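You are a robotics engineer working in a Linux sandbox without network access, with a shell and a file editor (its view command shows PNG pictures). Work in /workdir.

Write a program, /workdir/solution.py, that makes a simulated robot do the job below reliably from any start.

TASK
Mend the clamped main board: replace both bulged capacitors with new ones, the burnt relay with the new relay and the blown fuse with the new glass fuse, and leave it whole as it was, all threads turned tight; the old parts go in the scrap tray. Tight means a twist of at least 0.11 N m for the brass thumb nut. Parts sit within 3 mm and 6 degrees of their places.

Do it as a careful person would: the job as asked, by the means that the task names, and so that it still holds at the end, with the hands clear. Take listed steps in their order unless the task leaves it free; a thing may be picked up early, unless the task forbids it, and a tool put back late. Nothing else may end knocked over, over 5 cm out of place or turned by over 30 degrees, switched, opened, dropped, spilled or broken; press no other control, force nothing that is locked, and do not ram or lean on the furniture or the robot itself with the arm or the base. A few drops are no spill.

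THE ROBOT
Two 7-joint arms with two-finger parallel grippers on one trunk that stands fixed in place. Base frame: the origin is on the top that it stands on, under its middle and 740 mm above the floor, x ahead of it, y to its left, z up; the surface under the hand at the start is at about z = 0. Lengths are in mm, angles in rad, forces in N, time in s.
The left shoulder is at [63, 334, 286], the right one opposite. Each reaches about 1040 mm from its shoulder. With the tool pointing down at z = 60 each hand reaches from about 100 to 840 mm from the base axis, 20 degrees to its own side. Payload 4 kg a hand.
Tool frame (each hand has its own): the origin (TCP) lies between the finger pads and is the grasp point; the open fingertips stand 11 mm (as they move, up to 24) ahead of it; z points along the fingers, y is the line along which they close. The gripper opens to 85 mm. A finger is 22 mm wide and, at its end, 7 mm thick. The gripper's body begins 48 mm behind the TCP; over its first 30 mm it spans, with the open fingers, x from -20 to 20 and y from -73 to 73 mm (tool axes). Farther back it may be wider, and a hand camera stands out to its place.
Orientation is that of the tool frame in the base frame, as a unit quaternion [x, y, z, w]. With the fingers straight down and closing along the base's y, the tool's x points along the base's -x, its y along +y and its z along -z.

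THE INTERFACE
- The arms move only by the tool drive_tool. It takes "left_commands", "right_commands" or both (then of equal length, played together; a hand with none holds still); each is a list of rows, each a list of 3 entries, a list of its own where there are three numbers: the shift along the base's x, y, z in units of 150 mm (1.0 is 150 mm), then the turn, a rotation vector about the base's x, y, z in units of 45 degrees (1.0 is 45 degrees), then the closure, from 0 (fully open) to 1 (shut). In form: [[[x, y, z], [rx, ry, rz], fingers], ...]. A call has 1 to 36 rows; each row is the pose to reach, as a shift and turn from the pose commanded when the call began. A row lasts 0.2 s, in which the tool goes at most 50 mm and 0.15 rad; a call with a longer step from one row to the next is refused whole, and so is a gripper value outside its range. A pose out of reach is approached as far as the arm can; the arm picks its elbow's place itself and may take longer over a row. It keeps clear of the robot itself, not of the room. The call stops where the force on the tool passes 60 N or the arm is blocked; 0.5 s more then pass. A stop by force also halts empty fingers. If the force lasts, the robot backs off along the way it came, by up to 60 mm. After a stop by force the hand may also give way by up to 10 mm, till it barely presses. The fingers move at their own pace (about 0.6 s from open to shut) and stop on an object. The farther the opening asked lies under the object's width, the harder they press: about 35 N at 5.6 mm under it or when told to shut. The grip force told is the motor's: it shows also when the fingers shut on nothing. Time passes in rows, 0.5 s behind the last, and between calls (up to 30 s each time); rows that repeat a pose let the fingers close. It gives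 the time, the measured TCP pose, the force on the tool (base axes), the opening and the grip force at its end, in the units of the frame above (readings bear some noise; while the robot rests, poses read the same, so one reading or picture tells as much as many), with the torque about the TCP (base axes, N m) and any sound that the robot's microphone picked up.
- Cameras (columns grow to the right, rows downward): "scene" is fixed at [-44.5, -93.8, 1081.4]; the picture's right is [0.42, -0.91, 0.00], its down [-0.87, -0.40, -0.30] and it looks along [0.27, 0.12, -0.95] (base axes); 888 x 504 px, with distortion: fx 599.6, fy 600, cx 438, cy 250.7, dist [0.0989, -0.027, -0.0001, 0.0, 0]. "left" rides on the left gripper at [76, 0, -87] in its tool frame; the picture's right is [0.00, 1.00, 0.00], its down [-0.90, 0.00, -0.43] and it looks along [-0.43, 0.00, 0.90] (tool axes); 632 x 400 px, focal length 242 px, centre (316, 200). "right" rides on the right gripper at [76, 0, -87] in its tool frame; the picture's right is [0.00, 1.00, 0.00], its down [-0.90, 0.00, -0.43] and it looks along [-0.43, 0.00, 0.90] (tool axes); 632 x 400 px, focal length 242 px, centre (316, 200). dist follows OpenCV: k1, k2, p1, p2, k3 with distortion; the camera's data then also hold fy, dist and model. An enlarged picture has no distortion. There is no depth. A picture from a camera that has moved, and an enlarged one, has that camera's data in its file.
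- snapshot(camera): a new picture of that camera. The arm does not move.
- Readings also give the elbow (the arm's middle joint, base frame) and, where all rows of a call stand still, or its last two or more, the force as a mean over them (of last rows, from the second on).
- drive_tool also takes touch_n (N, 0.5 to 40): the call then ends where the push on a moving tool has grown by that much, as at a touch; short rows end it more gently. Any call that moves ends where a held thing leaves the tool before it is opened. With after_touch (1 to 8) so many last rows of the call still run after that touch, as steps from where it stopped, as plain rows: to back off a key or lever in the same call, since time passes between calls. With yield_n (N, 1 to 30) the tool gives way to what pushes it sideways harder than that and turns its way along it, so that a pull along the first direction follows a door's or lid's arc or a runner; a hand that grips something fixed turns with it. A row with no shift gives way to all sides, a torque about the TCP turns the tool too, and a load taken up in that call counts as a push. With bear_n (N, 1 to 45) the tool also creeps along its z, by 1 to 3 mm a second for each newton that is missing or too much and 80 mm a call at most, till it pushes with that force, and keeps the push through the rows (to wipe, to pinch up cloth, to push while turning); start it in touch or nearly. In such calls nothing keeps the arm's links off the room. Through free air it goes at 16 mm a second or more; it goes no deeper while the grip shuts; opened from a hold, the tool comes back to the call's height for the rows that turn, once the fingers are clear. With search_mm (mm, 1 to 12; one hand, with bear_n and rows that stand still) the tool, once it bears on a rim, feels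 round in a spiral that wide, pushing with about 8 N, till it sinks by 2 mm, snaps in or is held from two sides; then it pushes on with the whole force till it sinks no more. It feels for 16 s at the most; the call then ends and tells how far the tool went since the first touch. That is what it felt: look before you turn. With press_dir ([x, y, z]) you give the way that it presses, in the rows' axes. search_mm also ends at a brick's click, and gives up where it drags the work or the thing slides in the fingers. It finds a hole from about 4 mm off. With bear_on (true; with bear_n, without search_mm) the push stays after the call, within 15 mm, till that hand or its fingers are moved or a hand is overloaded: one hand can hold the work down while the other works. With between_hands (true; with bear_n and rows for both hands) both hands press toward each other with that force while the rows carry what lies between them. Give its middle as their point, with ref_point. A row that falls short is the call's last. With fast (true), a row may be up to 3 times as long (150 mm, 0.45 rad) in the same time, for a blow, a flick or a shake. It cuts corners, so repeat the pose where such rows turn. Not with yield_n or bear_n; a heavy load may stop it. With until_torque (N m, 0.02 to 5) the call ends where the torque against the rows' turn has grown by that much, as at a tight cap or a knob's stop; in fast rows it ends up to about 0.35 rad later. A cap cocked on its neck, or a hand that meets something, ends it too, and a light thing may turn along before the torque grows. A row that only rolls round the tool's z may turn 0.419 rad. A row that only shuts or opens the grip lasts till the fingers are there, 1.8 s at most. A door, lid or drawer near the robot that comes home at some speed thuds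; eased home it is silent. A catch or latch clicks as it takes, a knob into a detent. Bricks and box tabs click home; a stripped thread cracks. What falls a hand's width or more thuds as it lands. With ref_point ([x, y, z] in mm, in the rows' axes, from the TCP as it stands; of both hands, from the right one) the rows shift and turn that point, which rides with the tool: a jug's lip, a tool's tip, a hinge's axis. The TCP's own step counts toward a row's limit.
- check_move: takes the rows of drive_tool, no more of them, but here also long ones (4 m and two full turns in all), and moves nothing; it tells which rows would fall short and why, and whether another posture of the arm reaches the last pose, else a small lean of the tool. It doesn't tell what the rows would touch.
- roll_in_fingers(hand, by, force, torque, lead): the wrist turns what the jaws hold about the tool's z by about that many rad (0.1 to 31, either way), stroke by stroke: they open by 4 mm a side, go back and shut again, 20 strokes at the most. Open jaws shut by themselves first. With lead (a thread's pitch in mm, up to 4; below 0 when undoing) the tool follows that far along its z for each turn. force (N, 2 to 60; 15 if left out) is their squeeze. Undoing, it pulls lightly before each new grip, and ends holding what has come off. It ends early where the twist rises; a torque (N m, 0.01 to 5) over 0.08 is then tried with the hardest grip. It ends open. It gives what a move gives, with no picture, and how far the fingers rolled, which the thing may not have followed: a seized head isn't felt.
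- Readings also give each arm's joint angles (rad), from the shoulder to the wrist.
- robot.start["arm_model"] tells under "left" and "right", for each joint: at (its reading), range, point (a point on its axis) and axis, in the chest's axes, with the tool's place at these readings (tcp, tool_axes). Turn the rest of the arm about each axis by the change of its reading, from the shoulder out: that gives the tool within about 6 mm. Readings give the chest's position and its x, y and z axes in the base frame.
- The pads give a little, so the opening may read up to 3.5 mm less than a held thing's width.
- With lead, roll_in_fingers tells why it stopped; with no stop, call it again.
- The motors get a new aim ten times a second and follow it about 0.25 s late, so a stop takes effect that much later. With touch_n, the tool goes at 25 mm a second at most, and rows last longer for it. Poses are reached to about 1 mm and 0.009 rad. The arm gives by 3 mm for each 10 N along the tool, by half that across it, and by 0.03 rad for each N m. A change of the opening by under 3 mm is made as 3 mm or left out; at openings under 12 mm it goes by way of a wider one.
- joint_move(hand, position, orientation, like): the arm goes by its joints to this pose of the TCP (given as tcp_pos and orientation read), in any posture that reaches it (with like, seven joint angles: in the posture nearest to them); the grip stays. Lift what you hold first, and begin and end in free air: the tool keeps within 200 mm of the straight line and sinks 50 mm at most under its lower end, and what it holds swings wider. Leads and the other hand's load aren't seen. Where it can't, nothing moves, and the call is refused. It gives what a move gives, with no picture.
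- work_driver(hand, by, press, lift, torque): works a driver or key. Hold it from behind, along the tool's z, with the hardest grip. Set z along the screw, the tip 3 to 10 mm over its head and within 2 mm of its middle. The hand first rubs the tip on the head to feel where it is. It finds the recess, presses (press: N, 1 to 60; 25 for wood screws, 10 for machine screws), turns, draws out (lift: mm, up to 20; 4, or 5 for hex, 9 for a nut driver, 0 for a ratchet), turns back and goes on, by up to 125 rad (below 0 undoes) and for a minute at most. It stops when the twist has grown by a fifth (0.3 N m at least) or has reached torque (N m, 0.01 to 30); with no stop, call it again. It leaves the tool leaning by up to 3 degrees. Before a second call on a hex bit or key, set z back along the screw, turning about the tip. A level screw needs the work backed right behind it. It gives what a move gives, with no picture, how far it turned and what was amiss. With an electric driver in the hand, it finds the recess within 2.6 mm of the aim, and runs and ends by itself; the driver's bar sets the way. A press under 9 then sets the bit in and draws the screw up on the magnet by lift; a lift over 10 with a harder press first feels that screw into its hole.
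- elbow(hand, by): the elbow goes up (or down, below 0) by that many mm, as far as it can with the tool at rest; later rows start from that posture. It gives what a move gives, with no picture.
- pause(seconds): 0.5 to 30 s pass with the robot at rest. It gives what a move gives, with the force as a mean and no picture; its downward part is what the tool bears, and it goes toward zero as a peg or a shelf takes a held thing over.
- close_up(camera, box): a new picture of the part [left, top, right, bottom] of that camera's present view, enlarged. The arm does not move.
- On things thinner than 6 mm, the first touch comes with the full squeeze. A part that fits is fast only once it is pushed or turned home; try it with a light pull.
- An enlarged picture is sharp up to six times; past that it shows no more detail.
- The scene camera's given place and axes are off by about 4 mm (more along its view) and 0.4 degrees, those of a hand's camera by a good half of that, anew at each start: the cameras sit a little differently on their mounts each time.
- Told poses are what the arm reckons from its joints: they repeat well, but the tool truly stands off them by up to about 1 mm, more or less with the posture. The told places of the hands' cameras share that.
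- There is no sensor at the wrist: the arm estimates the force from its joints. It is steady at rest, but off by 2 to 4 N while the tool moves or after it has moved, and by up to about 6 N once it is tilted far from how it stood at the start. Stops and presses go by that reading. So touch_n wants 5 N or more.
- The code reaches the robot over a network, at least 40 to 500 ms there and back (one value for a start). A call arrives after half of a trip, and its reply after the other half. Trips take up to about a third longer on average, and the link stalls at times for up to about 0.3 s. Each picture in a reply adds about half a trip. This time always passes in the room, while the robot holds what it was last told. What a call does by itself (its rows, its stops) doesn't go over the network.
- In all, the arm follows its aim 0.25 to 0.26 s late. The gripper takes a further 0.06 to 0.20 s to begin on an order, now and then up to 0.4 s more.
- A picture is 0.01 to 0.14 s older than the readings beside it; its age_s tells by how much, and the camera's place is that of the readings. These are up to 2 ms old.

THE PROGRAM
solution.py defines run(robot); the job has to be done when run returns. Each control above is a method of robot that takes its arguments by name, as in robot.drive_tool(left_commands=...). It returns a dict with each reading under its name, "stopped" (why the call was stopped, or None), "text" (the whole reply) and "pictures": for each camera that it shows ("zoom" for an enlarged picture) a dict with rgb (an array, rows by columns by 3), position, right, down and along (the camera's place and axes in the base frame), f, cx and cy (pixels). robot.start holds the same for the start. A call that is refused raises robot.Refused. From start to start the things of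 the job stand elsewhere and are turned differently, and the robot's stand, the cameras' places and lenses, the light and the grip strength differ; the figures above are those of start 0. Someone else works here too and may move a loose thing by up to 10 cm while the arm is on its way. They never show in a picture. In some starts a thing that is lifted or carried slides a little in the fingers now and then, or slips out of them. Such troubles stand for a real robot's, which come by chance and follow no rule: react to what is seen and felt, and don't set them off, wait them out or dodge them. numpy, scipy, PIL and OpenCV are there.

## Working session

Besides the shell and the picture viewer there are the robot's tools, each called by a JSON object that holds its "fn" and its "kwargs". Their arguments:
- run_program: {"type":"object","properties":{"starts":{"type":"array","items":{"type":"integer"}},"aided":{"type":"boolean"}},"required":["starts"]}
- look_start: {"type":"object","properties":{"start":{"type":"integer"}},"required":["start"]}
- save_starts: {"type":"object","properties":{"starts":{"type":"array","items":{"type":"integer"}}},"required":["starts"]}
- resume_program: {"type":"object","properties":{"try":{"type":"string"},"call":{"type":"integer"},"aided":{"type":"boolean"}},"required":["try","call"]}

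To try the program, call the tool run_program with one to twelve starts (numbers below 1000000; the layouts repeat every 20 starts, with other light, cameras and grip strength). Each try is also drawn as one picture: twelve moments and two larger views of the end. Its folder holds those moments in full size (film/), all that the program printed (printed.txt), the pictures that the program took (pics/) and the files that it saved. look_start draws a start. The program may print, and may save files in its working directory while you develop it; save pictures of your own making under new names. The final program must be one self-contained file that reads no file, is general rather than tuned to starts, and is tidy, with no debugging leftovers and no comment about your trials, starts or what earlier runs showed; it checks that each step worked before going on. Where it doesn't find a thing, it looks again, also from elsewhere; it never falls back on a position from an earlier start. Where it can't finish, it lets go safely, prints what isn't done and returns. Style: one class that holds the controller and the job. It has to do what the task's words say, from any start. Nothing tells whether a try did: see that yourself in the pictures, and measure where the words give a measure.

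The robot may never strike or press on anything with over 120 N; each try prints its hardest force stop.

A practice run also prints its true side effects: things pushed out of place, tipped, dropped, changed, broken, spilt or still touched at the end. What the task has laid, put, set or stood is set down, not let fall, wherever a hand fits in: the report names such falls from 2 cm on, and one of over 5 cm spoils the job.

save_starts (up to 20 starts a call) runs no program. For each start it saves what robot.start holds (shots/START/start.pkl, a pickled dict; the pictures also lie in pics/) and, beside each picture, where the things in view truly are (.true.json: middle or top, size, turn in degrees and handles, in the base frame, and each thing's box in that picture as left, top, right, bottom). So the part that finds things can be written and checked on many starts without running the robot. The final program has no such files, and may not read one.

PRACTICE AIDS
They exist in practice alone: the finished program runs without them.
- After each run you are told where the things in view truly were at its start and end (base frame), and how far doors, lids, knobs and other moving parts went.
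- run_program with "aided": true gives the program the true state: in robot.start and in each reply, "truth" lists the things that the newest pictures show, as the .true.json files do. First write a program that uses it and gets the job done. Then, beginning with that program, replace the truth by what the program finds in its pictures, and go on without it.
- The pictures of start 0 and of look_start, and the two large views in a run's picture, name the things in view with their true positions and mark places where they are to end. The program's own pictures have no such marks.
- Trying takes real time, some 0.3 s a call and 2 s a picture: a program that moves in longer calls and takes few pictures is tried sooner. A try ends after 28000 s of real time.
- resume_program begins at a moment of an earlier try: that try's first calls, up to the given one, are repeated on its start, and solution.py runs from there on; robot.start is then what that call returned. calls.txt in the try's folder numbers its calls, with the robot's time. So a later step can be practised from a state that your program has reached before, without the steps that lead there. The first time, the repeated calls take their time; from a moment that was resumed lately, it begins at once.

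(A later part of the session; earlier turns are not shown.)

```bash
cd /workdir; cat src/p2_vision.py
```

```text
    # ---------------------------------------------------------------- pictures

    @staticmethod
    def told_camera(picture):
        axes = np.c_[picture["right"], picture["down"], picture["along"]]
        return pose(picture["position"], Rotation.from_matrix(axes).as_matrix())

    @staticmethod
    def tones_of(rgb):
        """log(red / green), log(blue / green) and log(green) of each pixel."""
        red, green, blue = np.log(blur(rgb.astype(np.float32), 0.8) + 6).transpose(2, 0, 1)
        return np.dstack([red - green, blue - green, green])

    def colour_cast(self, picture):
        tones = self.tones_of(picture["rgb"])
        grey = (norm(tones[..., :2]) < 0.25) & (tones[..., 2] > 4) & (tones[..., 2] < 5.4)
        return np.float32([*np.median(tones[grey, :2], axis=0), 0])

    def view_of(self, camera, picture):
        told = self.told_camera(picture)
        return {"camera": camera, "rgb": picture["rgb"], "tones": self.tones_of(picture["rgb"]) - self.cast[camera],
                "told": told, "dist": picture.get("dist"),
                "pose": told @ self.mount_error.get(camera, np.eye(4)),
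                "focal": np.array([picture["f"], picture.get("fy", picture["f"])], float),
                "centre": np.array([picture["cx"], picture["cy"]], float)}

    def look(self, camera):
        return self.view_of(camera, self.call("snapshot", camera=camera)["pictures"][camera])

    def enlarge(self, camera, points, margin=1.15):
        """An enlarged picture of some points from where the camera stands, or None if they are out of view."""
        whole = self.view_of(camera, self.robot.start["pictures"][camera])
        if camera in OTHER:
            whole["pose"] = self.tool(camera) @ self.mount[camera] @ self.mount_error[camera]
        size = np.array(whole["rgb"].shape[1::-1], float)
        pixels = self.project(whole, points)
        middle = (pixels.min(axis=0) + pixels.max(axis=0)) / 2
        if (middle < 0).any() or (middle > size).any():
            return None
        half = size / 2 * np.clip((np.ptp(pixels, axis=0) / size).max() * margin, 1 / 6, 1)
        middle = np.clip(middle, half, size - half)
        box = [int(round(value)) for value in (*(middle - half), *(middle + half))]
        return self.view_of(camera, self.call("close_up", camera=camera, box=box)["pictures"]["zoom"])

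    @staticmethod
    def project(view, points):
        local = (np.asarray(points, float) - view["pose"][:3, 3]) @ view["pose"][:3, :3]
        flat = local[..., :2] / np.maximum(local[..., 2:], 1e-3)
        if view["dist"] is not None:
            square = np.minimum((flat ** 2).sum(axis=-1, keepdims=True), 1.5)
            flat = flat * (1 + view["dist"][0] * square + view["dist"][1] * square ** 2)
        return view["centre"] + view["focal"] * flat

    @staticmethod
    def rays(view, pixels):
        """The directions in which a camera sees some pixels."""
        flat = bent = (np.asarray(pixels, float) - view["centre"]) / view["focal"]
        for _ in range(0 if view["dist"] is None else 4):
            square = (flat ** 2).sum(axis=-1, keepdims=True)
            flat = bent / (1 + view["dist"][0] * square + view["dist"][1] * square ** 2)
        return unit(np.concatenate([flat, np.ones_like(flat[..., :1])], axis=-1) @ view["pose"][:3, :3].T)

    @staticmethod
    def coloured(tones, colour):
        """How far, from 0 to 1, some tones show a colour."""
        hue, spread, faint, full, washed = COLOURS[colour]
        along, across = np.moveaxis(tones[..., :2] @ turn("z", hue)[:2, :2].astype(np.float32), -1, 0)
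        along = along - (1.8 + spread / 8) * np.maximum(np.abs(across) - 0.03 - along * spread / 57, 0)
        along /= 1 - washed * np.clip((tones[..., 2] - 5.3) / 0.2, 0, 1)
        return np.clip((along - faint) / (full - faint), 0, 1)

    # ---------------------------------------------------------------- the board and the cameras

    def board_guesses(self, views, step=5.0):
        """Frames at which the views show the board's pattern, the likeliest first."""
        spots = lattice(np.arange(-100, 950, step), np.arange(-800, 800, step))
        local = lattice(np.arange(-220, 221, step), np.arange(-220, 221, step))
        plans = [np.max([sample(self.coloured(view["tones"], colour), self.project(view, spots + [0, 0, height]))
                         for view in views], axis=0) for colour, height, _ in BOARD_PATTERN]
        found = []
        for heading in range(0, 360, 10):
            x, y, _ = np.moveaxis(carry(turn("z", -heading), local), -1, 0)
            scores = 0
            for plan, (_, _, patches) in zip(plans, BOARD_PATTERN):
                kernel = np.zeros(x.shape, np.float32)
                for x0, x1, y0, y1, weight in patches:
                    kernel[(x > x0) & (x < x1) & (y > y0) & (y < y1)] = weight
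                scores = scores + cv2.filter2D(plan, -1, kernel, borderType=cv2.BORDER_CONSTANT)
            for _ in range(3):
                best = np.unravel_index(scores.argmax(), scores.shape)
                found.append((scores[best], shift(*spots[best]) @ turn("z", heading)))
                scores[norm(spots - spots[best]) < 150] = -np.inf
        guesses = []
        for _, frame in sorted(found, key=lambda each: -each[0]):
            if all(norm(frame[:3, 3] - other[:3, 3]) > 60 for other in guesses):
                guesses.append(frame)
        return guesses

    def dark_spots(self, view, top, step=0.4):
        """Small dark spots in the plane of a frame, in that frame."""
        xs, ys = np.arange(-100, 100, step), np.arange(-140, 140, step)
        grey = sample(view["tones"][..., 2] + 10, self.project(view, carry(top, lattice(xs, ys))))
        depth = blur(cv2.morphologyEx(grey, cv2.MORPH_BLACKHAT, np.ones((13, 13))), 2)
        sharp = blur(grey, 5) - blur(grey, 2)
        rows, columns = np.nonzero((sharp == cv2.dilate(sharp, np.ones((9, 9)))) & (sharp > 0.06) & (depth > 0.2))
        near = np.arange(-5, 6)
        spots = []
        for row, column in zip(rows, columns):
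            weights = np.maximum(sharp[row - 5:row + 6, column - 5:column + 6] - 0.3 * sharp[row, column], 0)
            if weights.shape == (11, 11):
                offset = np.array([near @ weights.sum(axis=1), near @ weights.sum(axis=0)]) / weights.sum()
                spots.append((xs[row], ys[column]) + step * offset)
        return np.reshape(spots, (-1, 2))

    @staticmethod
    def grow_grid(spots, seed):
        """The spots that form a square grid with the seed, and their places in it."""
        around = spots[np.argsort(norm(spots - seed))[1:5]] - seed
        if np.abs(norm(around / DOT_PITCH) - 1).max() > 0.3 or norm(around.sum(axis=0)) > 1.5:
            return spots[:0], spots[:0]
        across = around[np.argmax(around[:, 0])]
        along = around[np.argmax(around @ (-across[1], across[0]))]
        places = (spots - seed) @ np.linalg.pinv([across, along])
        for reach in (1, 2, 4, 7, 12, 21):
            fits = (norm(places - places.round()) < 0.16) & (np.abs(places).max(axis=1) < reach + 0.5)
            mapping = cv2.findHomography(spots[fits], places[fits].round())[0] if fits.sum() > 6 else None
            if mapping is None:
                return spots[:0], spots[:0]
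            places = cv2.perspectiveTransform(spots[None], mapping)[0]
        fits = norm(places - places.round()) < 0.09
        return spots[fits], places[fits].round()

    def read_dots(self, view, cover):
        """The dots of a cover that lies about there: their points on it and their pixels; None if too few show."""
        height = BODIES["cover"][3]
        top = cover @ shift(z=height)
        spots = self.dark_spots(view, top) if view else ()
        if len(spots) < 30:
            return None
        spots, places = max((self.grow_grid(spots, seed) for seed in spots[np.argsort(norm(spots))[:150:3]]),
                            key=lambda grid: len(grid[0]))
        best = (29, None, None)
        for places in (places, places @ [[0, 1], [-1, 0]]):
            for corner in product(range(-21, 2), repeat=2):
                points = (places - corner - (2.5, 10)) * DOT_PITCH
                inside = (np.abs(points) < DOT_PITCH * (3, 10.5)).all(axis=1)
                if inside.sum() > best[0]:
                    points = points * np.sign((points * spots)[inside].sum())
                    score = inside.sum() - norm((points - spots)[inside]).mean() / 500
                    best = max(best, (score, points[inside], spots[inside]), key=lambda each: each[0])
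        _, points, spots = best
        if points is None:
            return None
        return np.c_[points, np.full(len(points), height)], self.project(view, carry(top, np.c_[spots, 0 * spots[:, 0]]))

    def calibrate(self, hand, sightings, cover):
        """Finds how the camera sits on its mount from (view, dots) of the cover, and returns the cover's frame."""
        spread = np.r_[[2.0] * 3, [0.004] * 3, 50, 50, 1, np.tile([0.35] * 3 + [0.0008] * 3, len(sightings))]

        def parts(values):
            values = values * spread
            return twist(values[:6]), cover @ twist([*values[6:8], 0, 0, 0, values[8]]), values[9:].reshape(-1, 6)

        def errors(values):
            mount_error, frame, wobbles = parts(values)
            misses = [(self.project({**view, "pose": view["told"] @ twist(wobble) @ mount_error}, carry(frame, points))
                       - pixels).ravel() for (view, (points, pixels)), wobble in zip(sightings, wobbles)]
            return np.concatenate([*misses, values])

        self.mount_error[hand], frame, _ = parts(least_squares(errors, np.zeros(len(spread))).x)
        return frame

    def place_leaflet(self, views):
        """Finds the leaflet that leans behind the board by its bright outline, and makes it an obstacle."""
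        half, length, lean = LEAFLET
        rim = [((0, y, z), (0, 0, inward)) for y in np.linspace(10 - half, half - 10, 24)
               for z, inward in ((0, 1), (length, -1))]
        rim += [((0, side * half, z), (0, -side, 0)) for z in np.linspace(10, length - 10, 18) for side in (1, -1)]
        points, inward = np.array(rim).swapaxes(0, 1)
        best = np.array([215.0, 0.0, 0.0])
        for band, steps, counts in ((9, (8, 10, 3), (11, 22, 8)), (5, (2, 2.5, 0.7), (6, 6, 6))):
            tries = best + np.array(list(product(*(np.arange(-count, count + 1) for count in counts)))) * steps
            feet = np.array([self.board @ shift(x, y) @ turn("z", heading) for x, y, heading in tries])
            scores = 0
            for view in views:
                bright = blur(view["tones"][..., 2], band / 7)
                inner, outer = (sample(bright, self.project(view, carry(feet @ turn("y", lean), points + step * inward)))
                                for step in (band, -band))
                scores += np.where(np.minimum(inner, outer) > 3.9, np.clip(inner - outer, -0.1, 0.25), 0).sum(axis=1)
            best, foot = tries[scores.argmax()], feet[scores.argmax()]
        self.solids["leaflet"] = [solid(foot @ turn("y", lean), -5, 8, -half - 3, half + 3, 0, length + 3),
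                                  solid(foot, 0, 193, -half - 3, half + 3, 0, 4),
                                  solid(foot, 60, 193, -half - 3, half + 3, 0, 110)]

    # ---------------------------------------------------------------- fitting shapes to pictures

    def edge_map(self, view, name, middle, softness, plain=False):
        """A view reduced to the directions of its edges and of the rise of a thing's colour, blurred by so many mm."""
        kind = kind_of(name)
        pixels = max(softness * view["focal"][0] / norm(middle - view["pose"][:3, 3]), 0.7)
        shrink, tinted = min(1, 1.5 / pixels), kind in COLOURS and name != "burnt relay"
        colour = self.coloured(view["tones"], kind) if tinted else 0 * view["tones"][..., 0]
        layers = np.dstack([view["tones"] * (1, 1, 0.6), colour]).astype(np.float32)
        layers = blur(cv2.resize(layers, None, fx=shrink, fy=shrink, interpolation=cv2.INTER_AREA), pixels * shrink)
        down, right = np.gradient(layers, axis=(0, 1))
        slopes, near = right + 1j * down, np.ones((7, 7))
        lines = (slopes[..., :3] ** 2).sum(axis=2) / (cv2.dilate(norm(slopes[..., :3]) ** 2, near) + 4e-4)
        rise = slopes[..., 3] / (cv2.dilate(np.abs(slopes[..., 3]), near) + 0.05)
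        chart = {**view, "focal": view["focal"] * shrink, "centre": (view["centre"] + 0.5) * shrink - 0.5,
                 "edges": np.dstack([lines, rise]).astype(np.complex64).view(np.float32), "tinted": tinted,
                 "kind": kind, "bits": WIREFRAMES[kind][not plain]}
        for corners in view.get("masks", ()):
            cv2.fillConvexPoly(chart["edges"], cv2.convexHull(self.project(chart, corners).round().astype(np.int32)), 0)
        return chart

    @staticmethod
    def bits_in_sight(chart, frames):
        """Pairs of a frame and a bit of edge that shows; how clearly it does, and which side has the colour."""
        points, _, lefts, rights, looks = np.split(chart["bits"], 5, axis=1)
        creased, tinted, marked = looks.T
        eyes = carry(inverse(frames), [chart["pose"][:3, 3]])[:, 0].astype(np.float32)
        left, right = (eyes @ normals.T - (points * normals).sum(axis=1) for normals in (lefts, rights))
        outline = (left > 0) != (right > 0)
        clarity = np.where(outline, 1, creased * np.clip(np.minimum(left, right) * (3 / norm(eyes))[:, None] - 0.6, 0, 1))
        which, bit = np.nonzero(clarity)
        half_x, half_y, radius, _ = BODIES[chart["kind"]]
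        under, sight = COLLAR[1] * (chart["kind"] == "nut") - points[bit, 2], eyes[which] - points[bit]
        x, y = np.abs(points[bit, :2] + sight[:, :2] * (under / np.maximum(sight[:, 2], 1e-3))[:, None]).T
        covered = np.hypot(np.maximum(x - half_x + radius, 0), np.maximum(y - half_y + radius, 0)) <= radius
        which, bit = (each[~covered | (under < 0.1)] for each in (which, bit))
        sides = np.where(outline[which, bit], tinted[bit] * np.sign(left[which, bit]), marked[bit])
        return which, bit, clarity[which, bit], sides * chart["tinted"]

    def support(self, chart, frames):
        """For each frame: the length of the thing's edges that an edge map bears out, and of those that should show."""
        if len(frames) > 400:
            return np.hstack([self.support(chart, part) for part in np.array_split(frames, 1 + len(frames) // 400)])
        which, bit, clarity, sides = self.bits_in_sight(chart, frames)
        seen = (inverse(chart["pose"]) @ frames).astype(np.float32)[which, :3]
        points, strides = (np.einsum("nij,nj->ni", seen[:, :, :3], chart["bits"][bit, at:at + 3]) for at in (0, 3))
        points += seen[:, :, 3]
        flat = points[:, :2] / points[:, 2:]
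        across = (strides[:, :2] - flat * strides[:, 2:]) @ (-1j, 1)
        lengths = np.abs(across) + 1e-6
        pixels = chart["centre"] + chart["focal"] * flat
        values = sample(chart["edges"], np.pad(pixels, ((0, 1000 - len(bit) % 1000), (0, 0))).reshape(-1, 1000, 2))
        lines, rise = values.reshape(-1, 4)[:len(bit)].view(np.complex64).T
        lines, rise = (lines * np.conj(across / lengths) ** 2).real, (rise * np.conj(across / lengths)).real
        lengths *= clarity * ((pixels > 0) & (pixels < chart["edges"].shape[1::-1])).all(axis=1)
        borne = lengths * np.where(sides, (lines + sides * rise) / 2, lines)
        return np.array([np.bincount(which, each, len(frames)) for each in (borne, lengths)])

    def merit(self, charts, frames):
        return sum((1, -0.2) @ self.support(chart, frames) for chart in charts)

    def misprint(self, view, frames):
        """For each frame of a capacitor: how badly the white print on its sleeve suits the view."""
        blue, red = self.coloured(view["tones"], "capacitor"), view["tones"][..., 0] + view["tones"][..., 2]
        points, normals = carry(frames, SLEEVE[:, :3]), SLEEVE[:, 3:6] @ frames[:, :3, :3].swapaxes(1, 2)
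        sight, pixels = view["pose"][:3, 3] - points, self.project(view, points)
        facing = np.clip((normals * unit(sight)).sum(axis=2) - 0.2, 0, 0.4)
        weights = facing[0] * sample(blue, pixels[:1])[0] + 1e-9
        white = np.clip(2 * (red - weights @ sample(red, pixels[:1])[0] / weights.sum()) - 0.9, 0, 1) * (1 - blue)
        seen = sample(blur(white.astype(np.float32), 0.8 * view["focal"][0] / norm(sight[0, 0])), pixels)
        return 2.5 * (facing * (seen - SLEEVE[:, 6]) ** 2).sum(axis=1)

    def climb(self, levels, placing, values, width):
        """Improves six values by sampling round them, on ever finer edge maps; returns their merit and them.

        Placing turns the values into a frame; each is likely to lie within 1 of zero, and within width of its best.
        """
        covariance = 0
        for level, charts in enumerate(levels):
            covariance += np.eye(6) * np.square(width * 0.45 ** level)
            for _ in range(4):
                steps = self.random.multivariate_normal(np.zeros(6), covariance, 32)
                tries = values + np.vstack([steps, -steps])
                best = tries[np.argsort(norm(tries) ** 2 - self.merit(charts, placing(tries)))[:8]] - values
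                values, covariance = values + best.mean(axis=0), 0.3 * covariance + 0.7 * best.T @ best / 8
        return self.merit(levels[-1], placing(values[None]))[0] - values @ values, values

    def best_few(self, merits, frames, count, gap):
        """The indices of the best frames that lie apart from each other."""
        kept = []
        for index in np.argsort(-merits)[:300]:
            if len(kept) < count and all(self.apart(frames[index], frames[other]) > gap for other in kept):
                kept.append(index)
        return kept

    def locate(self, views, name, starts, basis, spread, known=False):
        """A thing's pose near one of the starts, and the share of its edges that the views bear out.

        It may be shifted along and turned about the axes of the basis; spread tells how far (mm, degrees).
        If its pose is known, it takes clear signs to believe that the thing is another way round.
        """
        kind, middle = kind_of(name), middle_of(name, starts[0])
        grain = max(1, BODIES[kind][0] / 30)
        spread = np.array(spread) * [1, 1, 1, *[np.pi / 180] * 3]
        fine = np.minimum(1, grain * np.array([0.8] * 3 + [0.04] * 3) / spread)

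        def levels(views, *softnesses, plain=False):
            return [[self.edge_map(view, name, middle, grain * softness, plain) for view in views]
                    for softness in softnesses]

        def round_(start):
            return lambda values: basis @ twist(values * spread) @ inverse(basis) @ start

        rough = levels(views, *((1.2, 0.8, 0.5) if kind == "fuse" else (2.2, 1.2, 0.7)), plain=True)
        starts = np.repeat(starts, max(40, 600 // len(starts)), axis=0)
        tries = self.random.normal(0, 1.1, (len(starts), 6))
        frames = round_(starts)(tries)
        found = [(*self.climb(rough, round_(starts[index]), tries[index], 0.6), starts[index])
                 for index in self.best_few(self.merit(rough[0], frames) - norm(tries) ** 2, frames, 3, 6)]
        _, values, start = max(found, key=lambda each: each[0])
        frame = round_(start)(values)
        if len(views) > 1:
            own = [self.climb(levels([view], 1, 0.5, plain=True), lambda six: round_(frame)(six * fine), 0 * values, 1.5)
                   for view in views]
            views = [{**view, "pose": frame @ inverse(round_(frame)(six * fine)) @ view["pose"]}
                     for view, (_, six) in zip(views, own)]
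        sharp, centre = levels(views, 0.5, 0.3), shift(z=BODIES[kind][3] / 2)
        turns = centre @ np.array(LIKENESSES.get(kind, [np.eye(4)])) @ inverse(centre)
        doubts = known * np.minimum((norm(difference(np.eye(4), turns)[1]) / 0.25) ** 2, 9 if kind == "relay" else 25)
        if kind == "capacitor" and name not in REPLACEMENTS:
            doubts += sum(self.misprint(view, frame @ turns) for view in views)
        found = [(self.climb(sharp, round_(start @ turns[index]), values, fine), index)
                 for index in self.best_few(self.merit(sharp[0], frame @ turns) - doubts, turns, 4, 12)]
        (_, values), index = max(found, key=lambda each: each[0][0] - doubts[each[1]])
        frame = round_(start @ turns[index])(values)
        borne, shown = sum(self.support(chart, frame[None])[:, 0] for chart in sharp[0])
        if kind == "fuse":
            frame, rims = self.along_fuse(views[0], frame)
            borne = min(borne, rims * shown)
        return frame, borne / max(shown, 20)

    def along_fuse(self, view, frame, step=0.1):
        """A fuse's pose slid along its axis till the rims of its caps meet edges; how clear the weakest rim is."""
        x, y, _ = carry(inverse(frame), view["pose"][:3, 3])
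        arcs, slides = np.arctan2(y, x) + np.linspace(-0.9, 0.9, 15), np.arange(-90, 91) * step
        ring = 3 * np.c_[np.cos(arcs), np.sin(arcs), 0 * arcs]
        rims = []
        for height in FUSE_RINGS:
            before, after = (sample(view["tones"] + np.float32(10), self.project(
                view, carry(frame, ring + np.outer(height + slides + side, UP)[:, None]))) for side in (-0.3, 0.3))
            change = (norm(after - before) * (np.minimum(before, after)[..., 2] > 10)).mean(axis=1)
            rims.append(change / (change + 0.12))
        best = np.argmax(blur(np.sum(rims, axis=0), 2)[:, 0] - np.abs(slides) / 30)
        return frame @ shift(z=slides[best]), np.min(rims, axis=0)[best]

    @staticmethod
    def resting_poses(kind):
        """The ways that a plain body can rest with its middle at the origin."""
        half_x, half_y, radius, height = BODIES[kind]
        poses = []
        for tilt, roll in product(RESTS[kind], (0, 90) if kind == "relay" else (0,)):
            upright = tilt != 90
            headings = [0] if upright and radius == half_x else range(0, 360 if kind == "nut" else 180, 15)
            if not (upright and roll):
                poses += [turn("z", heading) @ turn("x", tilt) @ turn("z", roll) @ shift(z=-height / 2)
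                          for heading in headings]
        return np.array(poses)

    def best_pose(self, views, name, middle):
        """Of all the ways that a thing may rest round a point, the one that suits the views best, and how well."""
        kind, basis = kind_of(name), shift(*middle)
        loose = basis @ self.resting_poses(kind)
        flat = np.array([shift(z=-lowest(name, frame, pins=False)) @ frame for frame in loose])
        if kind in ("tray", "foam"):
            return self.locate(views, name, flat, basis, (12, 12, 0.02, 0.02, 0.02, 8))
        found = [self.locate(views, name, loose, basis, (3, 3, 2.5, 8, 8, 8))]
        if lowest(name, found[0][0]) < 5:
            frame, share = self.locate(views, name, flat, basis, (3, 3, 0.3, 0.5, 0.5, 8))
            found.append((frame, share + 0.03))
        return max(found, key=lambda each: each[1])
```

```bash
cd /workdir; cat src/p2x_finding.py
```

```text
    # ---------------------------------------------------------------- finding things

    def view_from(self, hand, target, distance, headings=range(0, 360, 45), slants=(14, 30, 0), skip=()):
        """Moves a hand's camera to a clear sight of a point, preferring the earlier slants; tells whether it could."""
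        sight, eye = turn("y", -14)[:3, 2], self.mount[hand][:3, 3]
        ways = list(product(headings, enumerate(slants), (distance, 0.8 * distance, 1.25 * distance)))
        tools = np.array([shift(*target) @ turn("z", heading) @ turn("y", 14 - slant) @ DOWN
                          @ shift(*-(eye + far * sight)) for heading, (_, slant), far in ways])
        lines = np.linspace(carry(tools, [eye])[:, 0], target, 40, axis=1)
        spread = np.broadcast_to(np.linspace(14, 4, 40)[:, None], lines.shape[:2] + (1,))
        room = self.gaps(np.concatenate([lines, spread], axis=2), skip, self.body(OTHER[hand]))
        room = np.where(norm(lines - target) > 22, room, FAR).min(axis=1)
        options = [(0.7 * rank + (far != distance) + max(0, 4 - gap) / 3, [tool])
                   for (_, (rank, _), far), tool, gap in zip(ways, tools, room) if gap > -5]
        try:
            self.approach(hand, options, slack=8)
        except NoWay:
            return False
        return True

    def blobs(self, view, kind):
        """The rays toward patches of a thing's colour, and the solid angles that these fill."""
        mask = (blur(self.coloured(view["tones"], kind), 1) > 0.45).astype(np.uint8)
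        size = 1 + 2 * int(view["focal"][0] / 150)
        _, _, stats, centres = cv2.connectedComponentsWithStats(
            cv2.morphologyEx(mask, cv2.MORPH_CLOSE, np.ones((size, size))))
        large = np.flatnonzero(stats[1:, cv2.CC_STAT_AREA] >= 10) + 1
        rays = self.rays(view, centres[large])
        return rays, stats[large, cv2.CC_STAT_AREA] / view["focal"].prod() * (rays @ view["pose"][:3, 2]) ** 3

    def lookalikes(self, name):
        """The middle and the size of each other thing that has this one's colour and lies at a known place."""
        hue = COLOURS[kind_of(name)][0]
        return [(middle_of(other, frame), max(BODIES[kind_of(other)][0], BODIES[kind_of(other)][3] / 2))
                for other, frame in self.things.items() if other != name and other not in self.astray
                and kind_of(other) in COLOURS and abs(COLOURS[kind_of(other)][0] - hue) < 25]

    def spots_of(self, view, name):
        """Where the view shows patches of a thing's colour and size, at places where such a thing may lie."""
        kind, eye = kind_of(name), view["pose"][:3, 3]
        half_x, half_y, _, height = BODIES[kind]
        area, rise = 2 * half_x * max(height, 2 * half_y), min(half_y, height / 2)
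        unlikely = ("headroom", "leaflet", "trunk", "next bench", "walls", "tall parts", "studs")
        likely = [each for each in (*self.solids, *self.things) if each not in unlikely]
        spots = []
        for ray, filled in zip(*self.blobs(view, kind)):
            line = np.c_[eye + np.outer(np.arange(40, 1500, 3), ray), np.full(487, rise)]
            steps = np.flatnonzero(self.gaps(line, [*unlikely, name]) < 0)
            if len(steps) and self.gaps(line[:steps[0] + 1] * [1, 1, 1, 0], likely).min() > -12:
                spot = line[steps[0], :3]
                x, y, _ = carry(inverse(self.board), spot)
                known = any(norm(np.cross(ray, middle - eye)) < size + 2 and norm(middle - spot) < 2 * size + rise
                            for middle, size in self.lookalikes(name))
                if 0.25 < filled * norm(spot - eye) ** 2 / area < 2.2 and x > -350 and y < 400 and not known:
                    spots.append(spot)
        return spots

    def examine(self, name, spot):
        """Looks at a spot from several sides; the pose of the thing if that is what lies there, else None."""
        kind = kind_of(name)
        half_x, _, _, height = BODIES[kind]
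        large = half_x > 30
        for hand in [hand for hand in (RIGHT, LEFT) if not self.held[hand]]:
            self.work_with(hand)
            views, weights, pull = [], np.eye(3) / 100, spot / 100
            for heading in (0, 120, 240):
                if len(views) == 1 + (not large) + (kind == "relay"):
                    break
                if not self.view_from(hand, spot, 190 + half_x, heading + np.array([0, 25, -25, 50, -50]),
                                      (14, 30) if large else (32, 20, 8), [name]):
                    continue
                view = self.enlarge(hand, spot + (max(half_x, height / 2) + 22) * np.vstack([np.eye(3), -np.eye(3)]))
                (rays, filled), eye = self.blobs(view, kind), view["pose"][:3, 3]
                if not len(rays):
                    break
                ray = rays[np.argmax(filled / (1 + (norm(np.cross(rays, spot - eye)) / half_x) ** 4))]
                across = np.eye(3) - np.outer(ray, ray)
                views, weights, pull = views + [view], weights + across, pull + across @ eye
                spot = np.linalg.solve(weights, pull)
            else:
                if not views:
                    continue
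            if not views:
                return None
            frame, share = self.best_pose(views, name, spot)
            known = any(norm(middle_of(name, frame) - middle) < 0.7 * size for middle, size in self.lookalikes(name))
            buried = self.gaps(np.r_[middle_of(name, frame), 0][None], self.things)[0] < -2
            return frame if share > (0.4 if large else SEEN) and not known and not buried else None
        return None

    def search(self, name):
        """Finds a thing: first in what the cameras show as they stand, then from places round where it last was."""
        self.astray.add(name)
        last = middle_of(name, self.things[name]) if name in self.things else carry(self.board, (0, -200, 0))
        stations = carry(self.board, [(x, y, 20) for x in (-110, 110) for y in (-400, -220, -40, 140, 290)])
        stations = [None, last * [1, 1, 0] + [0, 0, 30], *sorted(stations, key=lambda station: norm(station - last))]
        seen = []
        for station in stations:
            hands = [hand for hand in (RIGHT, LEFT) if not self.held[hand]]
            if station is None:
                cameras = [*hands, "scene"]
            else:
                cameras = next(([hand] for hand in hands if self.work_with(hand) or self.view_from(hand, station, 280)), [])
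            for view in [self.look(camera) for camera in cameras]:
                if name == "cover":
                    frames = (self.cover_in(view, self.things[name]),)
                else:
                    spots = sorted(self.spots_of(view, name), key=lambda spot: norm(spot - last))
                    spots = [spot for spot in spots if all(norm(spot - other) > 20 for other in seen)]
                    seen += spots
                    frames = (self.examine(name, spot) for spot in spots)
                for frame in frames:
                    if frame is not None:
                        self.things[name] = frame
                        return self.astray.remove(name)
        raise RuntimeError(f"the {name} is nowhere to be seen")

    def cover_in(self, view, guess, least=121):
        """The cover's pose from its dots, or None if fewer than so many show."""
        dots = self.read_dots(view, guess)
        if dots is None or len(dots[0]) < least:
            return None
        top = guess @ shift(z=BODIES["cover"][3])
        points, spread = dots[0] - (0, 0, BODIES["cover"][3]), np.array([20, 20, 20, 0.1, 0.1, 0.3])
        six = least_squares(lambda six: np.r_[(self.project(view, carry(top @ twist(six), points)) - dots[1]).ravel(),
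                                              six / spread / 10], np.zeros(6), x_scale=spread).x
        return top @ twist(six) @ shift(z=-BODIES["cover"][3])

    def glance(self, hand, name):
        """Checks on a thing from where the hand stands and corrects its pose.

        A thing that doesn't show has to be looked for, unless that has just found it here and the view is merely poor.
        """
        frame = self.things[name]
        if name in self.fitted and name in self.seats:
            self.things[name] = self.bias[hand] @ self.seats[name]
            return
        view, seen = self.enlarge(hand, corners_of(name, frame, 8)), None
        if view and name == "cover":
            seen = self.cover_in(view, frame, 60)
        elif view:
            spread = (1.5, 1.5, 0.2, 0.3, 0.3, 1) if name in self.fitted else (3, 3, 0.3, 0.7, 0.7, 6)
            seen, share = self.locate([view], name, [frame], shift(*middle_of(name, frame)), spread, True)
            seen = seen if share > SEEN else None
        if seen is not None:
            self.things[name] = seen
        elif norm(middle_of(name, frame) - self.missed.get(name, np.inf)) > 5:
            self.missed[name] = middle_of(name, frame)
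            self.astray.add(name)
            raise RuntimeError(f"the {name} is no longer where it was")

    def measure_hold(self, hand):
        """Measures how a part sits between the fingers, as against the pose that the hand is told to hold."""
        name, grip = self.held[hand]
        tool, across = self.tool(hand), self.tool(hand)[:3, 1]
        frame = tool @ grip
        view = self.enlarge(hand, corners_of(name, frame, 6), 1)
        if name == "cover":
            frame = self.cover_in(view, frame, 40)
        elif kind_of(name) == "fuse":
            frame = self.along_fuse(view, tool @ self.pinched(name, grip))[0]
        else:
            frame = tool @ self.pinched(name, grip)
            along = frame[:3, 2] if abs(grip[1, 2]) < 0.7 else frame[:3, 0]
            basis = pose(middle_of(name, frame), np.c_[np.cross(across, along), across, along])
            pad = rings(11, 4, 0, -15, fingertip(self.opening(hand)))
            view["masks"] = [carry(tool @ shift(y=side * (self.opening(hand) / 2 + 2.5)), pad) for side in (1, -1)]
            spread = (2.5, 1.2, 2.5, 0.7, 6, 4 if kind_of(name) == "capacitor" else 0.7)
            frame, share = self.locate([view], name, [frame], basis, spread, True)
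            frame = frame if share > GLIMPSED else None
        if frame is not None:
            self.held[hand] = name, inverse(self.aim[hand]) @ frame

    def sight_in_hand(self, looker, frame, name):
        """The pose of a part that the other hand holds out, from about that frame."""
        view = self.enlarge(looker, corners_of(name, frame, 8))
        if view:
            frame, share = self.locate([view], name, [frame], shift(*middle_of(name, frame)), (3, 3, 3, 4, 4, 4), True)
            if share > SEEN:
                return frame
        raise RuntimeError(f"the {looker} camera does not make out the {name}")

    def find_holes(self, hand, kind, seat, step=0.1):
        """A socket's frame as the hand's camera sees it."""
        view = self.enlarge(hand, carry(seat, rings(16, 12, 0, 0)))
        offsets = np.arange(-60, 61) * step
        size = tuple(int(side / step) // 2 * 2 + 1 for side in HOLES[kind][::-1])
        scores = 0
        for x, y in PINS[kind]:
            tones = sample(view["tones"], self.project(view, carry(seat, lattice(x + offsets, y + offsets))))
            bright = np.ascontiguousarray(tones[..., 2] + tones[..., 0])
            scores += cv2.blur(bright, (size[0] + 10, size[1] + 10)) - cv2.blur(bright, size)
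        scores = scores[35:-35, 35:-35]
        row, column = np.unravel_index(scores.argmax(), scores.shape)
        return seat @ shift(offsets[35 + row], offsets[35 + column]) if scores.max() > 0.05 * len(PINS[kind]) else seat

    def find_bulged(self):
        """Names the two capacitors whose tops are most stained as the bulged ones."""
        names = [name for name in self.seats if kind_of(name) == "capacitor"]
        tops = np.array([carry(self.seats[name], lattice(range(-5, 6), range(-5, 6), 41)) for name in names])
        self.work_with(RIGHT)
        for heading in range(0, 360, 90):
            if self.view_from(RIGHT, tops.mean(axis=(0, 1, 2)), 200, (heading, heading + 30, heading - 30)):
                view = self.enlarge(RIGHT, tops.reshape(-1, 3), 1.5)
                tones = np.array([sample(view["tones"], self.project(view, top)).mean(axis=(0, 1)) for top in tops])
                stain = tones[:, 0] - tones[:, 1]
                if np.median(stain) - stain.min() > 0.25:
                    del names[stain.argmin()]
                    for name, bulged in zip(names, REPLACEMENTS):
                        self.seats[bulged], self.things[bulged] = self.seats.pop(name), self.things.pop(name)
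                        self.fitted ^= {name, bulged}
                    return
        raise RuntimeError("no two capacitors look bulged")

    def shows_stripe(self, name):
        """Tells whether a plugged capacitor has its stripe on the side where its frame has it."""
        frame = self.things[name]
        headings = heading_of(frame) + np.array([0, 25, -25, 50, -50])
        for hand in sorted(OTHER, key=self.height):
            self.work_with(hand)
            if self.view_from(hand, middle_of(name, frame), 170, headings, (42, 30), [name]):
                view = self.enlarge(hand, corners_of(name, frame, 8))
                seen = self.locate([view], name, [frame], shift(*middle_of(name, frame)), (1, 1, 0.5, 0.5, 0.5, 5))[0]
                return seen[:3, 0] @ frame[:3, 0] > 0
        raise RuntimeError(f"no camera gets a sight of the {name}")

    def tray_spots(self, hand):
        """Brings a hand over the tray and checks on that; returns spots (crowding, point) on its floor."""
        self.work_with(hand)
        for _ in range(3):
            tray = self.things["tray"]
            if not self.view_from(hand, middle_of("tray", tray), 230, slants=(14, 26), skip=["tray"]):
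                break
            view = self.enlarge(hand, corners_of("tray", tray, 10))
            tray, share = self.locate([view], "tray", [tray], shift(*middle_of("tray", tray)), (6, 6, 0.02, 0.02, 0.02, 4))
            floor = carry(tray, lattice(np.arange(-72, 73, 3), np.arange(-57, 58, 3), 10))
            free = sample(self.coloured(view["tones"], "tray"), self.project(view, floor)) > 0.4
            if share > SEEN and free.mean() > 0.5:
                self.things["tray"] = tray
                room = 3 * cv2.distanceTransform(np.pad(free, 1).astype(np.uint8), cv2.DIST_L2, 3)[1:-1, 1:-1]
                return [(max(0, 32 - room[row, column]) / 4, floor[row, column] - (0, 0, 6))
                        for row in range(10, 39, 7) for column in (10, 19, 28)]
            self.search("tray")
        raise NoWay(f"the {hand} hand does not get to the tray")
```

```bash
cd /workdir; cat src/p3_handling.py
```

```text
    # ---------------------------------------------------------------- grips

    @staticmethod
    def top_grips(name, frame, headings=(90, -90), depth=None):
        """Grips (cost, pose) from a standing part's top, with the fingertips so deep below it."""
        half_x, _, _, height = BODIES[kind_of(name)]
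        above = height - (depth or TOP_GRIP[kind_of(name)]) + fingertip(2 * half_x)
        return [(0.0, frame @ shift(z=above) @ turn("z", heading) @ DOWN) for heading in headings]

    def foot_grips(self, name, frame):
        """Grips that leave a part's top free for the other hand, with the camera toward the pins."""
        kind, axis = kind_of(name), frame[:3, 2]
        _, _, radius, height = BODIES[kind]
        if axis[2] < -0.9:
            return self.top_grips(name, frame @ shift(z=height) @ turn("x", 180), depth=FOOT_GRIP[kind])
        across = unit(np.cross(UP, axis))
        if not radius:
            across = max(np.vstack([frame[:3, :2].T, -frame[:3, :2].T]), key=lambda side: side @ across)
        if abs(axis[2]) > 0.5 or abs(across[2]) > 0.5:
            return []
        base = pose(carry(frame, (0, 0, FOOT_GRIP[kind] - 11)), np.c_[-axis, across, np.cross(across, axis)])
        leans = [(0, 0), (15, 0)] + [(30, 0), *product((0, 15), (14, -14))] * bool(radius)
        return [self.leaning_grip(name, frame, base, -pitch, roll) for pitch, roll in leans]

    def loose_grips(self, name, frame, skew=0):
        """All firm grips on a loose part that close square to its length, or so many degrees off that."""
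        half_x, half_y, radius, height = BODIES[kind_of(name)]
        standing = abs(frame[2, 2]) > 0.7
        length = unit(frame[:3, 0 if standing else 2] * (1, 1, 0))
        core = carry(frame, list(product(*(np.linspace(radius - half, half - radius, 5) for half in (half_x, half_y)),
                                         np.linspace(0, height, 9))))
        sides = product(range(0, 360, 30), [0]) if standing and radius else product((90, -90), (0, 8, -8, 15, -15))
        askew = 3 * np.abs(np.sin(np.radians([skew, 2 * skew]))).sum()
        grips = []
        for heading, slide in sides:
            across = turn("z", heading + skew)[:3, :3] @ length
            ahead, middle = np.cross(UP, across), middle_of(name, frame)
            middle += slide * ahead + (extent(name, frame, across).mean() - middle @ across) * across
            for pitch, roll in product((0, 20, -20, 40, -40, 55, -55), (0, 10, -10)):
                cost, tool = self.leaning_grip(name, frame, pose(middle, np.c_[ahead, across, -UP]), pitch, roll)
                x, _, z = carry(inverse(tool), core).T
                covered = np.mean((np.abs(x) < 11) & (z < fingertip(width_of(name, frame, across)) - 2))
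                if covered > 0.23:
                    grips.append((cost + askew + abs(slide) / 8 + 0.3 / covered, tool))
        return grips

    @staticmethod
    def leaning_grip(name, frame, base, pitch, roll):
        """A grip (cost, pose) that leans away from the base pose and goes as deep as the part's support allows."""
        width, depth = width_of(name, frame, base[:3, 1]), width_of(name, frame, base[:3, 2]) / 2
        reach = depth - min(2.2, depth / 3) - np.abs(np.sin(np.radians([roll, pitch]))) @ (width / 2 + 13, 11)
        tool = base @ turn("x", roll) @ shift(z=min(reach, 9)) @ turn("y", pitch) @ shift(z=-fingertip(width))
        return abs(pitch) / 20 + abs(roll) / 7, tool

    def fuse_grips(self, name, frame):
        """Slanted grips, so that only a corner of each finger dips between the clips; the camera is on top."""
        centre, grips = middle_of(name, frame), []
        dip = 3.5 if name in self.fitted else 2.2
        for side, pitch, roll in product((1, -1), (45, 38), (0, 7, -7, 14, -14)):
            along = side * frame[:3, 2]
            across = unit(np.cross(-UP, along))
            base = pose(centre, np.c_[along, across, np.cross(along, across)]) @ turn("x", roll)
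            slope = np.tan(np.radians(pitch))
            tool = base @ shift(x=3.7 * (slope - 1 / slope), z=dip) @ turn("y", pitch) @ shift(x=11, z=-fingertip(6))
            grips.append(((45 - pitch + abs(roll)) / 7, tool))
        return grips

    def nut_grips(self, name, frame):
        """Grips on a fallen nut, the better the more nearly they come from its top."""
        return [(cost + np.degrees(np.arccos(np.clip(-tool[:3, 2] @ frame[:3, 2], -1, 1))) / 8, tool)
                for cost, tool in self.loose_grips(name, frame)]

    def styles_for(self, name, frame):
        """The styles of grip that suit a thing as it stands or lies. A style lists grips for a name and a pose."""
        kind, upright = kind_of(name), bool(frame[2, 2] > 0.9)
        if kind == "fuse":
            return [self.fuse_grips]
        if kind == "nut":
            return [partial(self.top_grips, headings=range(0, 360, 30))] * upright + [self.nut_grips]
        skews = () if name in self.fitted or kind == "cover" else (0, 15, -15, 90, 75, 105)
        return [self.top_grips] * upright + [partial(self.loose_grips, skew=skew) for skew in skews]

    # ---------------------------------------------------------------- taking

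    def rest(self, hand):
        """Takes an arm up and outward, out of the other's way."""
        if np.abs(self.joints(hand)[1:6] - RESTING).max() < 0.1:
            return
        shape = np.vstack([self.hand_shape(self.opening(hand)), self.load_shape(hand)])
        others = self.body(OTHER[hand])
        for outward in (0.45, 0.25, 0.1, -0.05, -0.2):
            joints = np.array([[-outward, *RESTING, np.clip(self.joints(hand)[6], -2, 2)]])
            gap, tools = self.arm_gaps(hand, joints, shape, others)
            if min(gap[0], self.gaps(self.placed(shape, tools), others=others).min()) > 4:
                if self.travel(hand, joints[0]):
                    return
        raise RuntimeError(f"the {hand} arm has no free way up")

    def work_with(self, hand):
        self.rest(OTHER[hand])

    def holder(self, name):
        return next((hand for hand in OTHER if self.held[hand] and self.held[hand][0] == name), None)

    @staticmethod
    def from_above(grips):
        return [(cost, [raised(tool, HOVER), tool]) for cost, tool in grips]

    def ways_in(self, name, grips):
        """Options to come to grips from above, or, on a loose part, also along slanting fingers."""
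        return self.from_above(grips) + [(cost + 1, [tool @ shift(z=-HOVER), tool]) for cost, tool in grips
                                         if tool[2, 2] > -0.97 and name not in self.fitted]

    def may_brush(self, name):
        """The obstacles that are no obstacles to fingers round this thing."""
        return [name, *{"fuse": ["clips", "spare clips"], "nut": ["studs"]}.get(kind_of(name), []) * (name in self.fitted)]

    def effort(self, hand, options, width, skip):
        """The cost of the best option, once the other hand is out of the way; infinite if none is in reach."""
        column = self.body(OTHER[hand])[:5]
        return next((cost for _, _, cost in self.postures(hand, options, width, skip, column, batches=4)), np.inf)

    def best_grip(self, name, frame, hands, styles):
        """The hand, style and opening that serve best to take a thing in this pose, or None; earlier hands go first."""
        least, best = np.inf, None
        for style in styles:
            grips = style(name, frame)
            for margin, hand in product((9, 6) if kind_of(name) == "fuse" else (12, 6), hands):
                extra = 1.5 * (margin == 6) + 2.5 * hands.index(hand)
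                worthy = [(cost + extra, tool) for cost, tool in grips if cost + extra < least - 2]
                if worthy:
                    opening = np.ptp(extent(name, frame, unit(worthy[0][1][:3, 1] * (1, 1, 0)))) + margin
                    cost = self.effort(hand, self.ways_in(name, worthy), opening, self.may_brush(name))
                    if cost < least:
                        least, best = cost, (hand, style, opening)
        return best

    def pick_up(self, name, hands, styles=None):
        """Takes a thing with one of the hands; returns that hand, or None if no grip is in reach."""
        if name in self.astray:
            self.search(name)
        frame = self.things[name]
        best = self.best_grip(name, frame, hands, styles or self.styles_for(name, frame))
        if best:
            self.take(name, *best)
        return best and best[0]

    def get_hold_of(self, name, hands=(RIGHT, LEFT)):
        """Gets a thing into one of the hands and returns that hand. The other may first have to lay it within reach."""
        helpers = [hand for hand in OTHER if hand not in hands]
        for _ in range(3):
            hand = self.holder(name) or self.pick_up(name, hands) or self.pick_up(name, helpers)
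            if hand in hands:
                return hand
            if not hand:
                break
            self.lay_in_the_open(hand, hands)
        self.astray |= {name} - self.fitted
        raise RuntimeError(f"no hand can get at the {name}")

    def reach_for(self, name, hand, style, opening):
        """Brings the open fingers round a thing, looking again on the way; returns the way back."""
        skip = self.may_brush(name)
        self.work_with(hand)
        self.set_fingers(hand, opening)
        for _ in range(3):
            planned = self.approach(hand, self.ways_in(name, style(name, self.things[name])), skip=skip)
            self.glance(hand, name)
            options = [(cost + self.apart(poses[1], planned[1]) / 4, poses)
                       for cost, poses in self.ways_in(name, style(name, self.things[name]))
                       if max(map(self.apart, poses, planned)) < 8]
            for index in self.rank(hand, options, None, skip, None, -0.5)[0][:1]:
                hover, tool = options[index][1]
                back = hover[:3, 3] - tool[:3, 3]
                self.glide(hand, hover)
                self.glide(hand, shift(*back * 0.45) @ tool)
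                self.drive(hand, tool, pace=5, touch_n=12)
                if not self.now["stopped"]:
                    return back
                self.drive(hand, hover, pace=10)
        self.astray |= {name} - self.fitted
        raise RuntimeError(f"the {hand} hand could not get round the {name}")

    @staticmethod
    def pinched(name, grip):
        """A part's pose in the tool's frame, once the fingers have squared and centred it."""
        grip = squared(name, grip, ACROSS)
        return shift(y=-extent(name, grip, ACROSS).mean()) @ grip

    def close_on(self, hand, name, frame):
        """Shuts the fingers and takes the part on, if they stop at its width."""
        before, grip = self.opening(hand), self.pinched(name, inverse(self.tool(hand)) @ frame)
        self.set_fingers(hand, 0)
        if not width_of(name, grip, ACROSS) - 4.5 < self.opening(hand) < np.ptp(extent(name, grip, ACROSS)) + 2:
            closed_to = self.opening(hand)
            self.set_fingers(hand, before)
            self.astray |= {name} - self.fitted - {self.held[OTHER[hand]] and self.held[OTHER[hand]][0]}
            raise RuntimeError(f"the {hand} hand closed to {closed_to} mm on the {name}")
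        self.things.pop(name, None)
        self.held[hand], self.grip_width[hand] = (name, grip), self.opening(hand)

    def take(self, name, hand, style, opening):
        """Picks a thing up, or pulls it out, and measures how it sits in the fingers."""
        back = self.reach_for(name, hand, style, opening)
        self.close_on(hand, name, self.things[name])
        self.fitted.discard(name)
        self.move_by(hand, *COVER_LIFT * unit(back), pace=3.5)
        if name != "cover":
            self.glide(hand, shift(*back - COVER_LIFT * unit(back)) @ self.aim[hand])
            self.measure_hold(hand)

    # ---------------------------------------------------------------- putting

    def put(self, hand, places):
        """Sets the held thing down at the best of the places (cost, pose) and draws the hand back."""
        name, grip = self.held[hand]
        opening = self.grip_width[hand] + 12
        options = self.from_above([(cost, frame @ inverse(grip)) for cost, frame in places])
        planned = self.approach(hand, options, opening)[1]
        self.measure_hold(hand)
        slid = lowest(name, planned @ grip) - lowest(name, planned @ self.held[hand][1])
        tool = shift(z=max(slid, -0.5)) @ planned
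        self.glide(hand, raised(tool, 16))
        self.drive(hand, tool, pace=4, touch_n=8)
        self.release(hand, opening)

    def release(self, hand, opening, seat=None):
        name = self.let_go(hand)
        if seat is not None:
            self.things[name] = seat
        self.set_fingers(hand, opening)
        self.glide(hand, raised(self.tool(hand), HOVER))

    def clear_places(self, name, resting, near, headings):
        """Places (cost, pose) on the open bench for a thing that rests as in the given pose, the best first."""
        centre = middle_of(name, resting)
        level = shift(-centre[0], -centre[1], 0.6 - lowest(name, resting)) @ resting
        spots = carry(self.board, [(x, y, 0) for x in range(-160, 400, 30) for y in range(-570, 330, 30)])
        ways = list(product(spots[(spots[:, 0] > 130) & (spots[:, 0] < 600)], headings))
        frames = np.array([shift(*spot) @ turn("z", heading) @ level for spot, heading in ways])
        balls = self.placed(self.part_shape(name), frames)
        columns = np.vstack([self.body(hand)[:2] for hand in OTHER])
        room = self.gaps(balls + [0, 0, 0, 20], ["bench", name], columns).min(axis=1)
        costs = np.array([norm(spot[:2] - near[:2]) / 150 + abs(heading) / 180 for spot, heading in ways])
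        costs += np.maximum(0, 35 - room) / 20
        for other, frame in self.things.items():
            if other != name and frame[2, 3] < 30:
                costs += np.maximum(0, 110 - norm(balls[:, :, :2] - frame[:2, 3]).min(axis=1)) / 25
        return [(costs[i], frames[i]) for i in np.argsort(costs) if room[i] > 3]

    def put_aside(self, hand, resting):
        """Sets the held thing on a clear spot of the bench, any way round, resting as in the given pose."""
        name = self.held[hand][0]
        self.put(hand, self.clear_places(name, resting, self.tool(hand)[:3, 3], (0, 45, -45, 90, -90, 180))[:200])

    def layings(self, hand, spots, fault):
        """Places (cost, pose) for the held part on the spots (cost, point), at each slant of the hand; the best first."""
        name, grip = self.held[hand]
        places = []
        for heading, slant, roll in product(range(0, 360, 45), range(0, 61, 10), (0, 180)):
            tool = turn("z", heading) @ turn("y", slant) @ turn("z", roll) @ DOWN
            tips = carry(tool, [(x, 0, fingertip(self.grip_width[hand])) for x in (-11, 11)])
            floor = min(lowest(name, tool @ grip) - 0.8, tips[:, 2].min() - 2.2)
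            frame = shift(*-middle_of(name, tool @ grip)[:2], -floor) @ tool @ grip
            flaw = fault(frame)
            places += [(cost + flaw, shift(*spot) @ frame) for cost, spot in spots]
        return sorted(places, key=lambda place: place[0])

    def clear_spots(self, hand):
        """Spots (cost, point) on the open bench for the small part that a hand holds."""
        places = self.clear_places(self.held[hand][0], np.eye(4), self.tool(hand)[:3, 3], [0])
        return [(cost, frame[:3, 3] * (1, 1, 0)) for cost, frame in places[:60]]

    def lay_on(self, hand, spots):
        """Lays the held part as flat as may be on one of the spots (cost, point)."""
        name = self.held[hand][0]
        self.put(hand, self.layings(hand, spots, lambda frame: middle_of(name, frame)[2] / 4))

    def scrap(self, name):
        """Pulls a worn part out and lays it in the tray."""
        hand = self.get_hold_of(name, (LEFT, RIGHT))
        try:
            self.lay_on(hand, self.tray_spots(hand))
        except NoWay:
            self.lay_in_the_open(hand, [OTHER[hand]])
            raise

    # ---------------------------------------------------------------- turning a part upright

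    def fetch(self, name, seat):
        """Gets a new part, held by its top, into a hand that can bring it to its seat; returns that hand."""
        def serves(hand, tool):
            options = self.from_above([(0.0, tool)])
            return self.effort(hand, options, 2 * BODIES[kind_of(name)][0] + 10, ["board", name]) < np.inf

        headings = {hand: [heading for heading in (90, -90) if serves(hand, self.top_grips(name, seat, [heading])[0][1])]
                    for hand in OTHER}
        givers = [hand for hand in (RIGHT, LEFT) if headings[OTHER[hand]]]
        for _ in range(5):
            hand = self.holder(name)
            if hand and self.held[hand][1][2, 2] < -0.95 and serves(hand, seat @ inverse(self.held[hand][1])):
                return hand
            if hand:
                self.lay_in_the_open(hand, givers, [self.foot_grips])
            giver = self.pick_up(name, givers, [self.foot_grips])
            if giver:
                self.hand_over(giver, headings[OTHER[giver]])
            else:
                self.get_hold_of(name)
        raise RuntimeError(f"no hand gets the {name} by its top")

    def lay_in_the_open(self, hand, takers, styles=None):
        """Lays the held part flat where one of the takers can grip it in one of the styles."""
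        name, grip = self.held[hand]
        places = self.layings(hand, self.clear_spots(hand), lambda frame: middle_of(name, frame)[2] / 2 + 8 * abs(frame[2, 2]))
        options = self.from_above([(cost, frame @ inverse(grip)) for cost, frame in places[:1500]])
        good = []
        for index in self.rank(hand, options, self.grip_width[hand] + 12, (), self.body(OTHER[hand])[:5], 2)[0][:150]:
            flat = squared(name, places[index][1], UP)
            flat = shift(z=-lowest(name, flat)) @ flat
            grips = [min((styles or self.styles_for(name, flat))[0](name, flat), key=lambda each: each[0], default=None)]
            if grips[0] and any(self.effort(taker, self.from_above(grips), 40, [name]) < 7 for taker in takers):
                good.append(places[index])
            if len(good) == 12:
                break
        self.put(hand, good)
        self.astray.add(name)

    def hand_over(self, giver, headings):
        """One hand holds a part out by its foot, and the other takes it by its top."""
        name, taker = self.held[giver][0], OTHER[giver]
        kind = kind_of(name)
        opening = 2 * BODIES[kind][0] + 12
        self.set_fingers(taker, opening)
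        self.meet(giver, opening, headings)
        self.measure_hold(giver)
        frame = self.tool(giver) @ self.held[giver][1]
        for _ in range(2):
            frame = self.sight_in_hand(taker, frame, name)
            tool = min((tool for _, tool in self.top_grips(name, frame)),
                       key=lambda tool: self.apart(tool, self.tool(taker)))
            self.glide(taker, tool @ shift(z=-TOP_GRIP[kind] - 12))
        self.drive(taker, tool, pace=4, touch_n=12)
        if self.now["stopped"]:
            raise RuntimeError(f"the {taker} hand could not get round the {name}")
        self.close_on(taker, name, frame)
        self.held[giver] = None
        self.set_fingers(giver, opening)
        self.glide(giver, self.tool(giver) @ shift(z=-HOVER))
        self.measure_hold(taker)

    def meet(self, giver, opening, headings):
        """Brings both hands to a place where one can take the other's part; low down if possible."""
        (name, grip), taker = self.held[giver], OTHER[giver]
        slant, here = np.degrees(np.arccos(grip[2, 2])), self.tool(giver)[:3, 3]
        spots = [(cost, *frame[:2, 3], z) for cost, frame in self.clear_places(name, np.eye(4), here, [0])[:80]
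                 for z in (75, 110, 150, 200)]
        spots += [(3.0, *carry(self.board, (x, y, z))) for x, y, z in product((0, 60), (-200, -100, 0), (170, 230))] * 3
        givings, takings = [], []
        for _ in range(2000):
            cost, x, y, z = spots[self.random.integers(len(spots))]
            lean = self.random.uniform(-20, 20) - (180 - slant) / 2
            tool = turn("z", self.random.uniform(0, 360)) @ turn("x", self.random.normal(0, 12)) @ turn("y", lean) @ DOWN
            tool = shift(*((x, y, z) - middle_of(name, tool @ grip))) @ tool
            top = self.top_grips(name, tool @ grip, [self.random.choice(headings)])[0][1]
            givings.append((cost + z / 40 + self.random.exponential(1), [tool, tool @ shift(z=-HOVER)]))
            takings.append((0.0, [top @ shift(z=-HOVER), top]))
        usable = self.rank(taker, takings, opening, (), self.body(giver)[:5], 3)[0]
        tried = set()
        for index, giving, _ in self.postures(giver, [givings[i] for i in usable], opening, slack=10, batches=30):
            if index in tried:
                continue
            tried.add(index)
            body = self.body(giver, giving)
            for _, taking, _ in self.postures(taker, [takings[usable[index]]], opening, (), body[body[:, 3] > 12], 3):
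                if self.travel(giver, giving) and self.travel(taker, taking):
                    return
                break
        raise RuntimeError(f"the hands find no place to pass the {name}")
```

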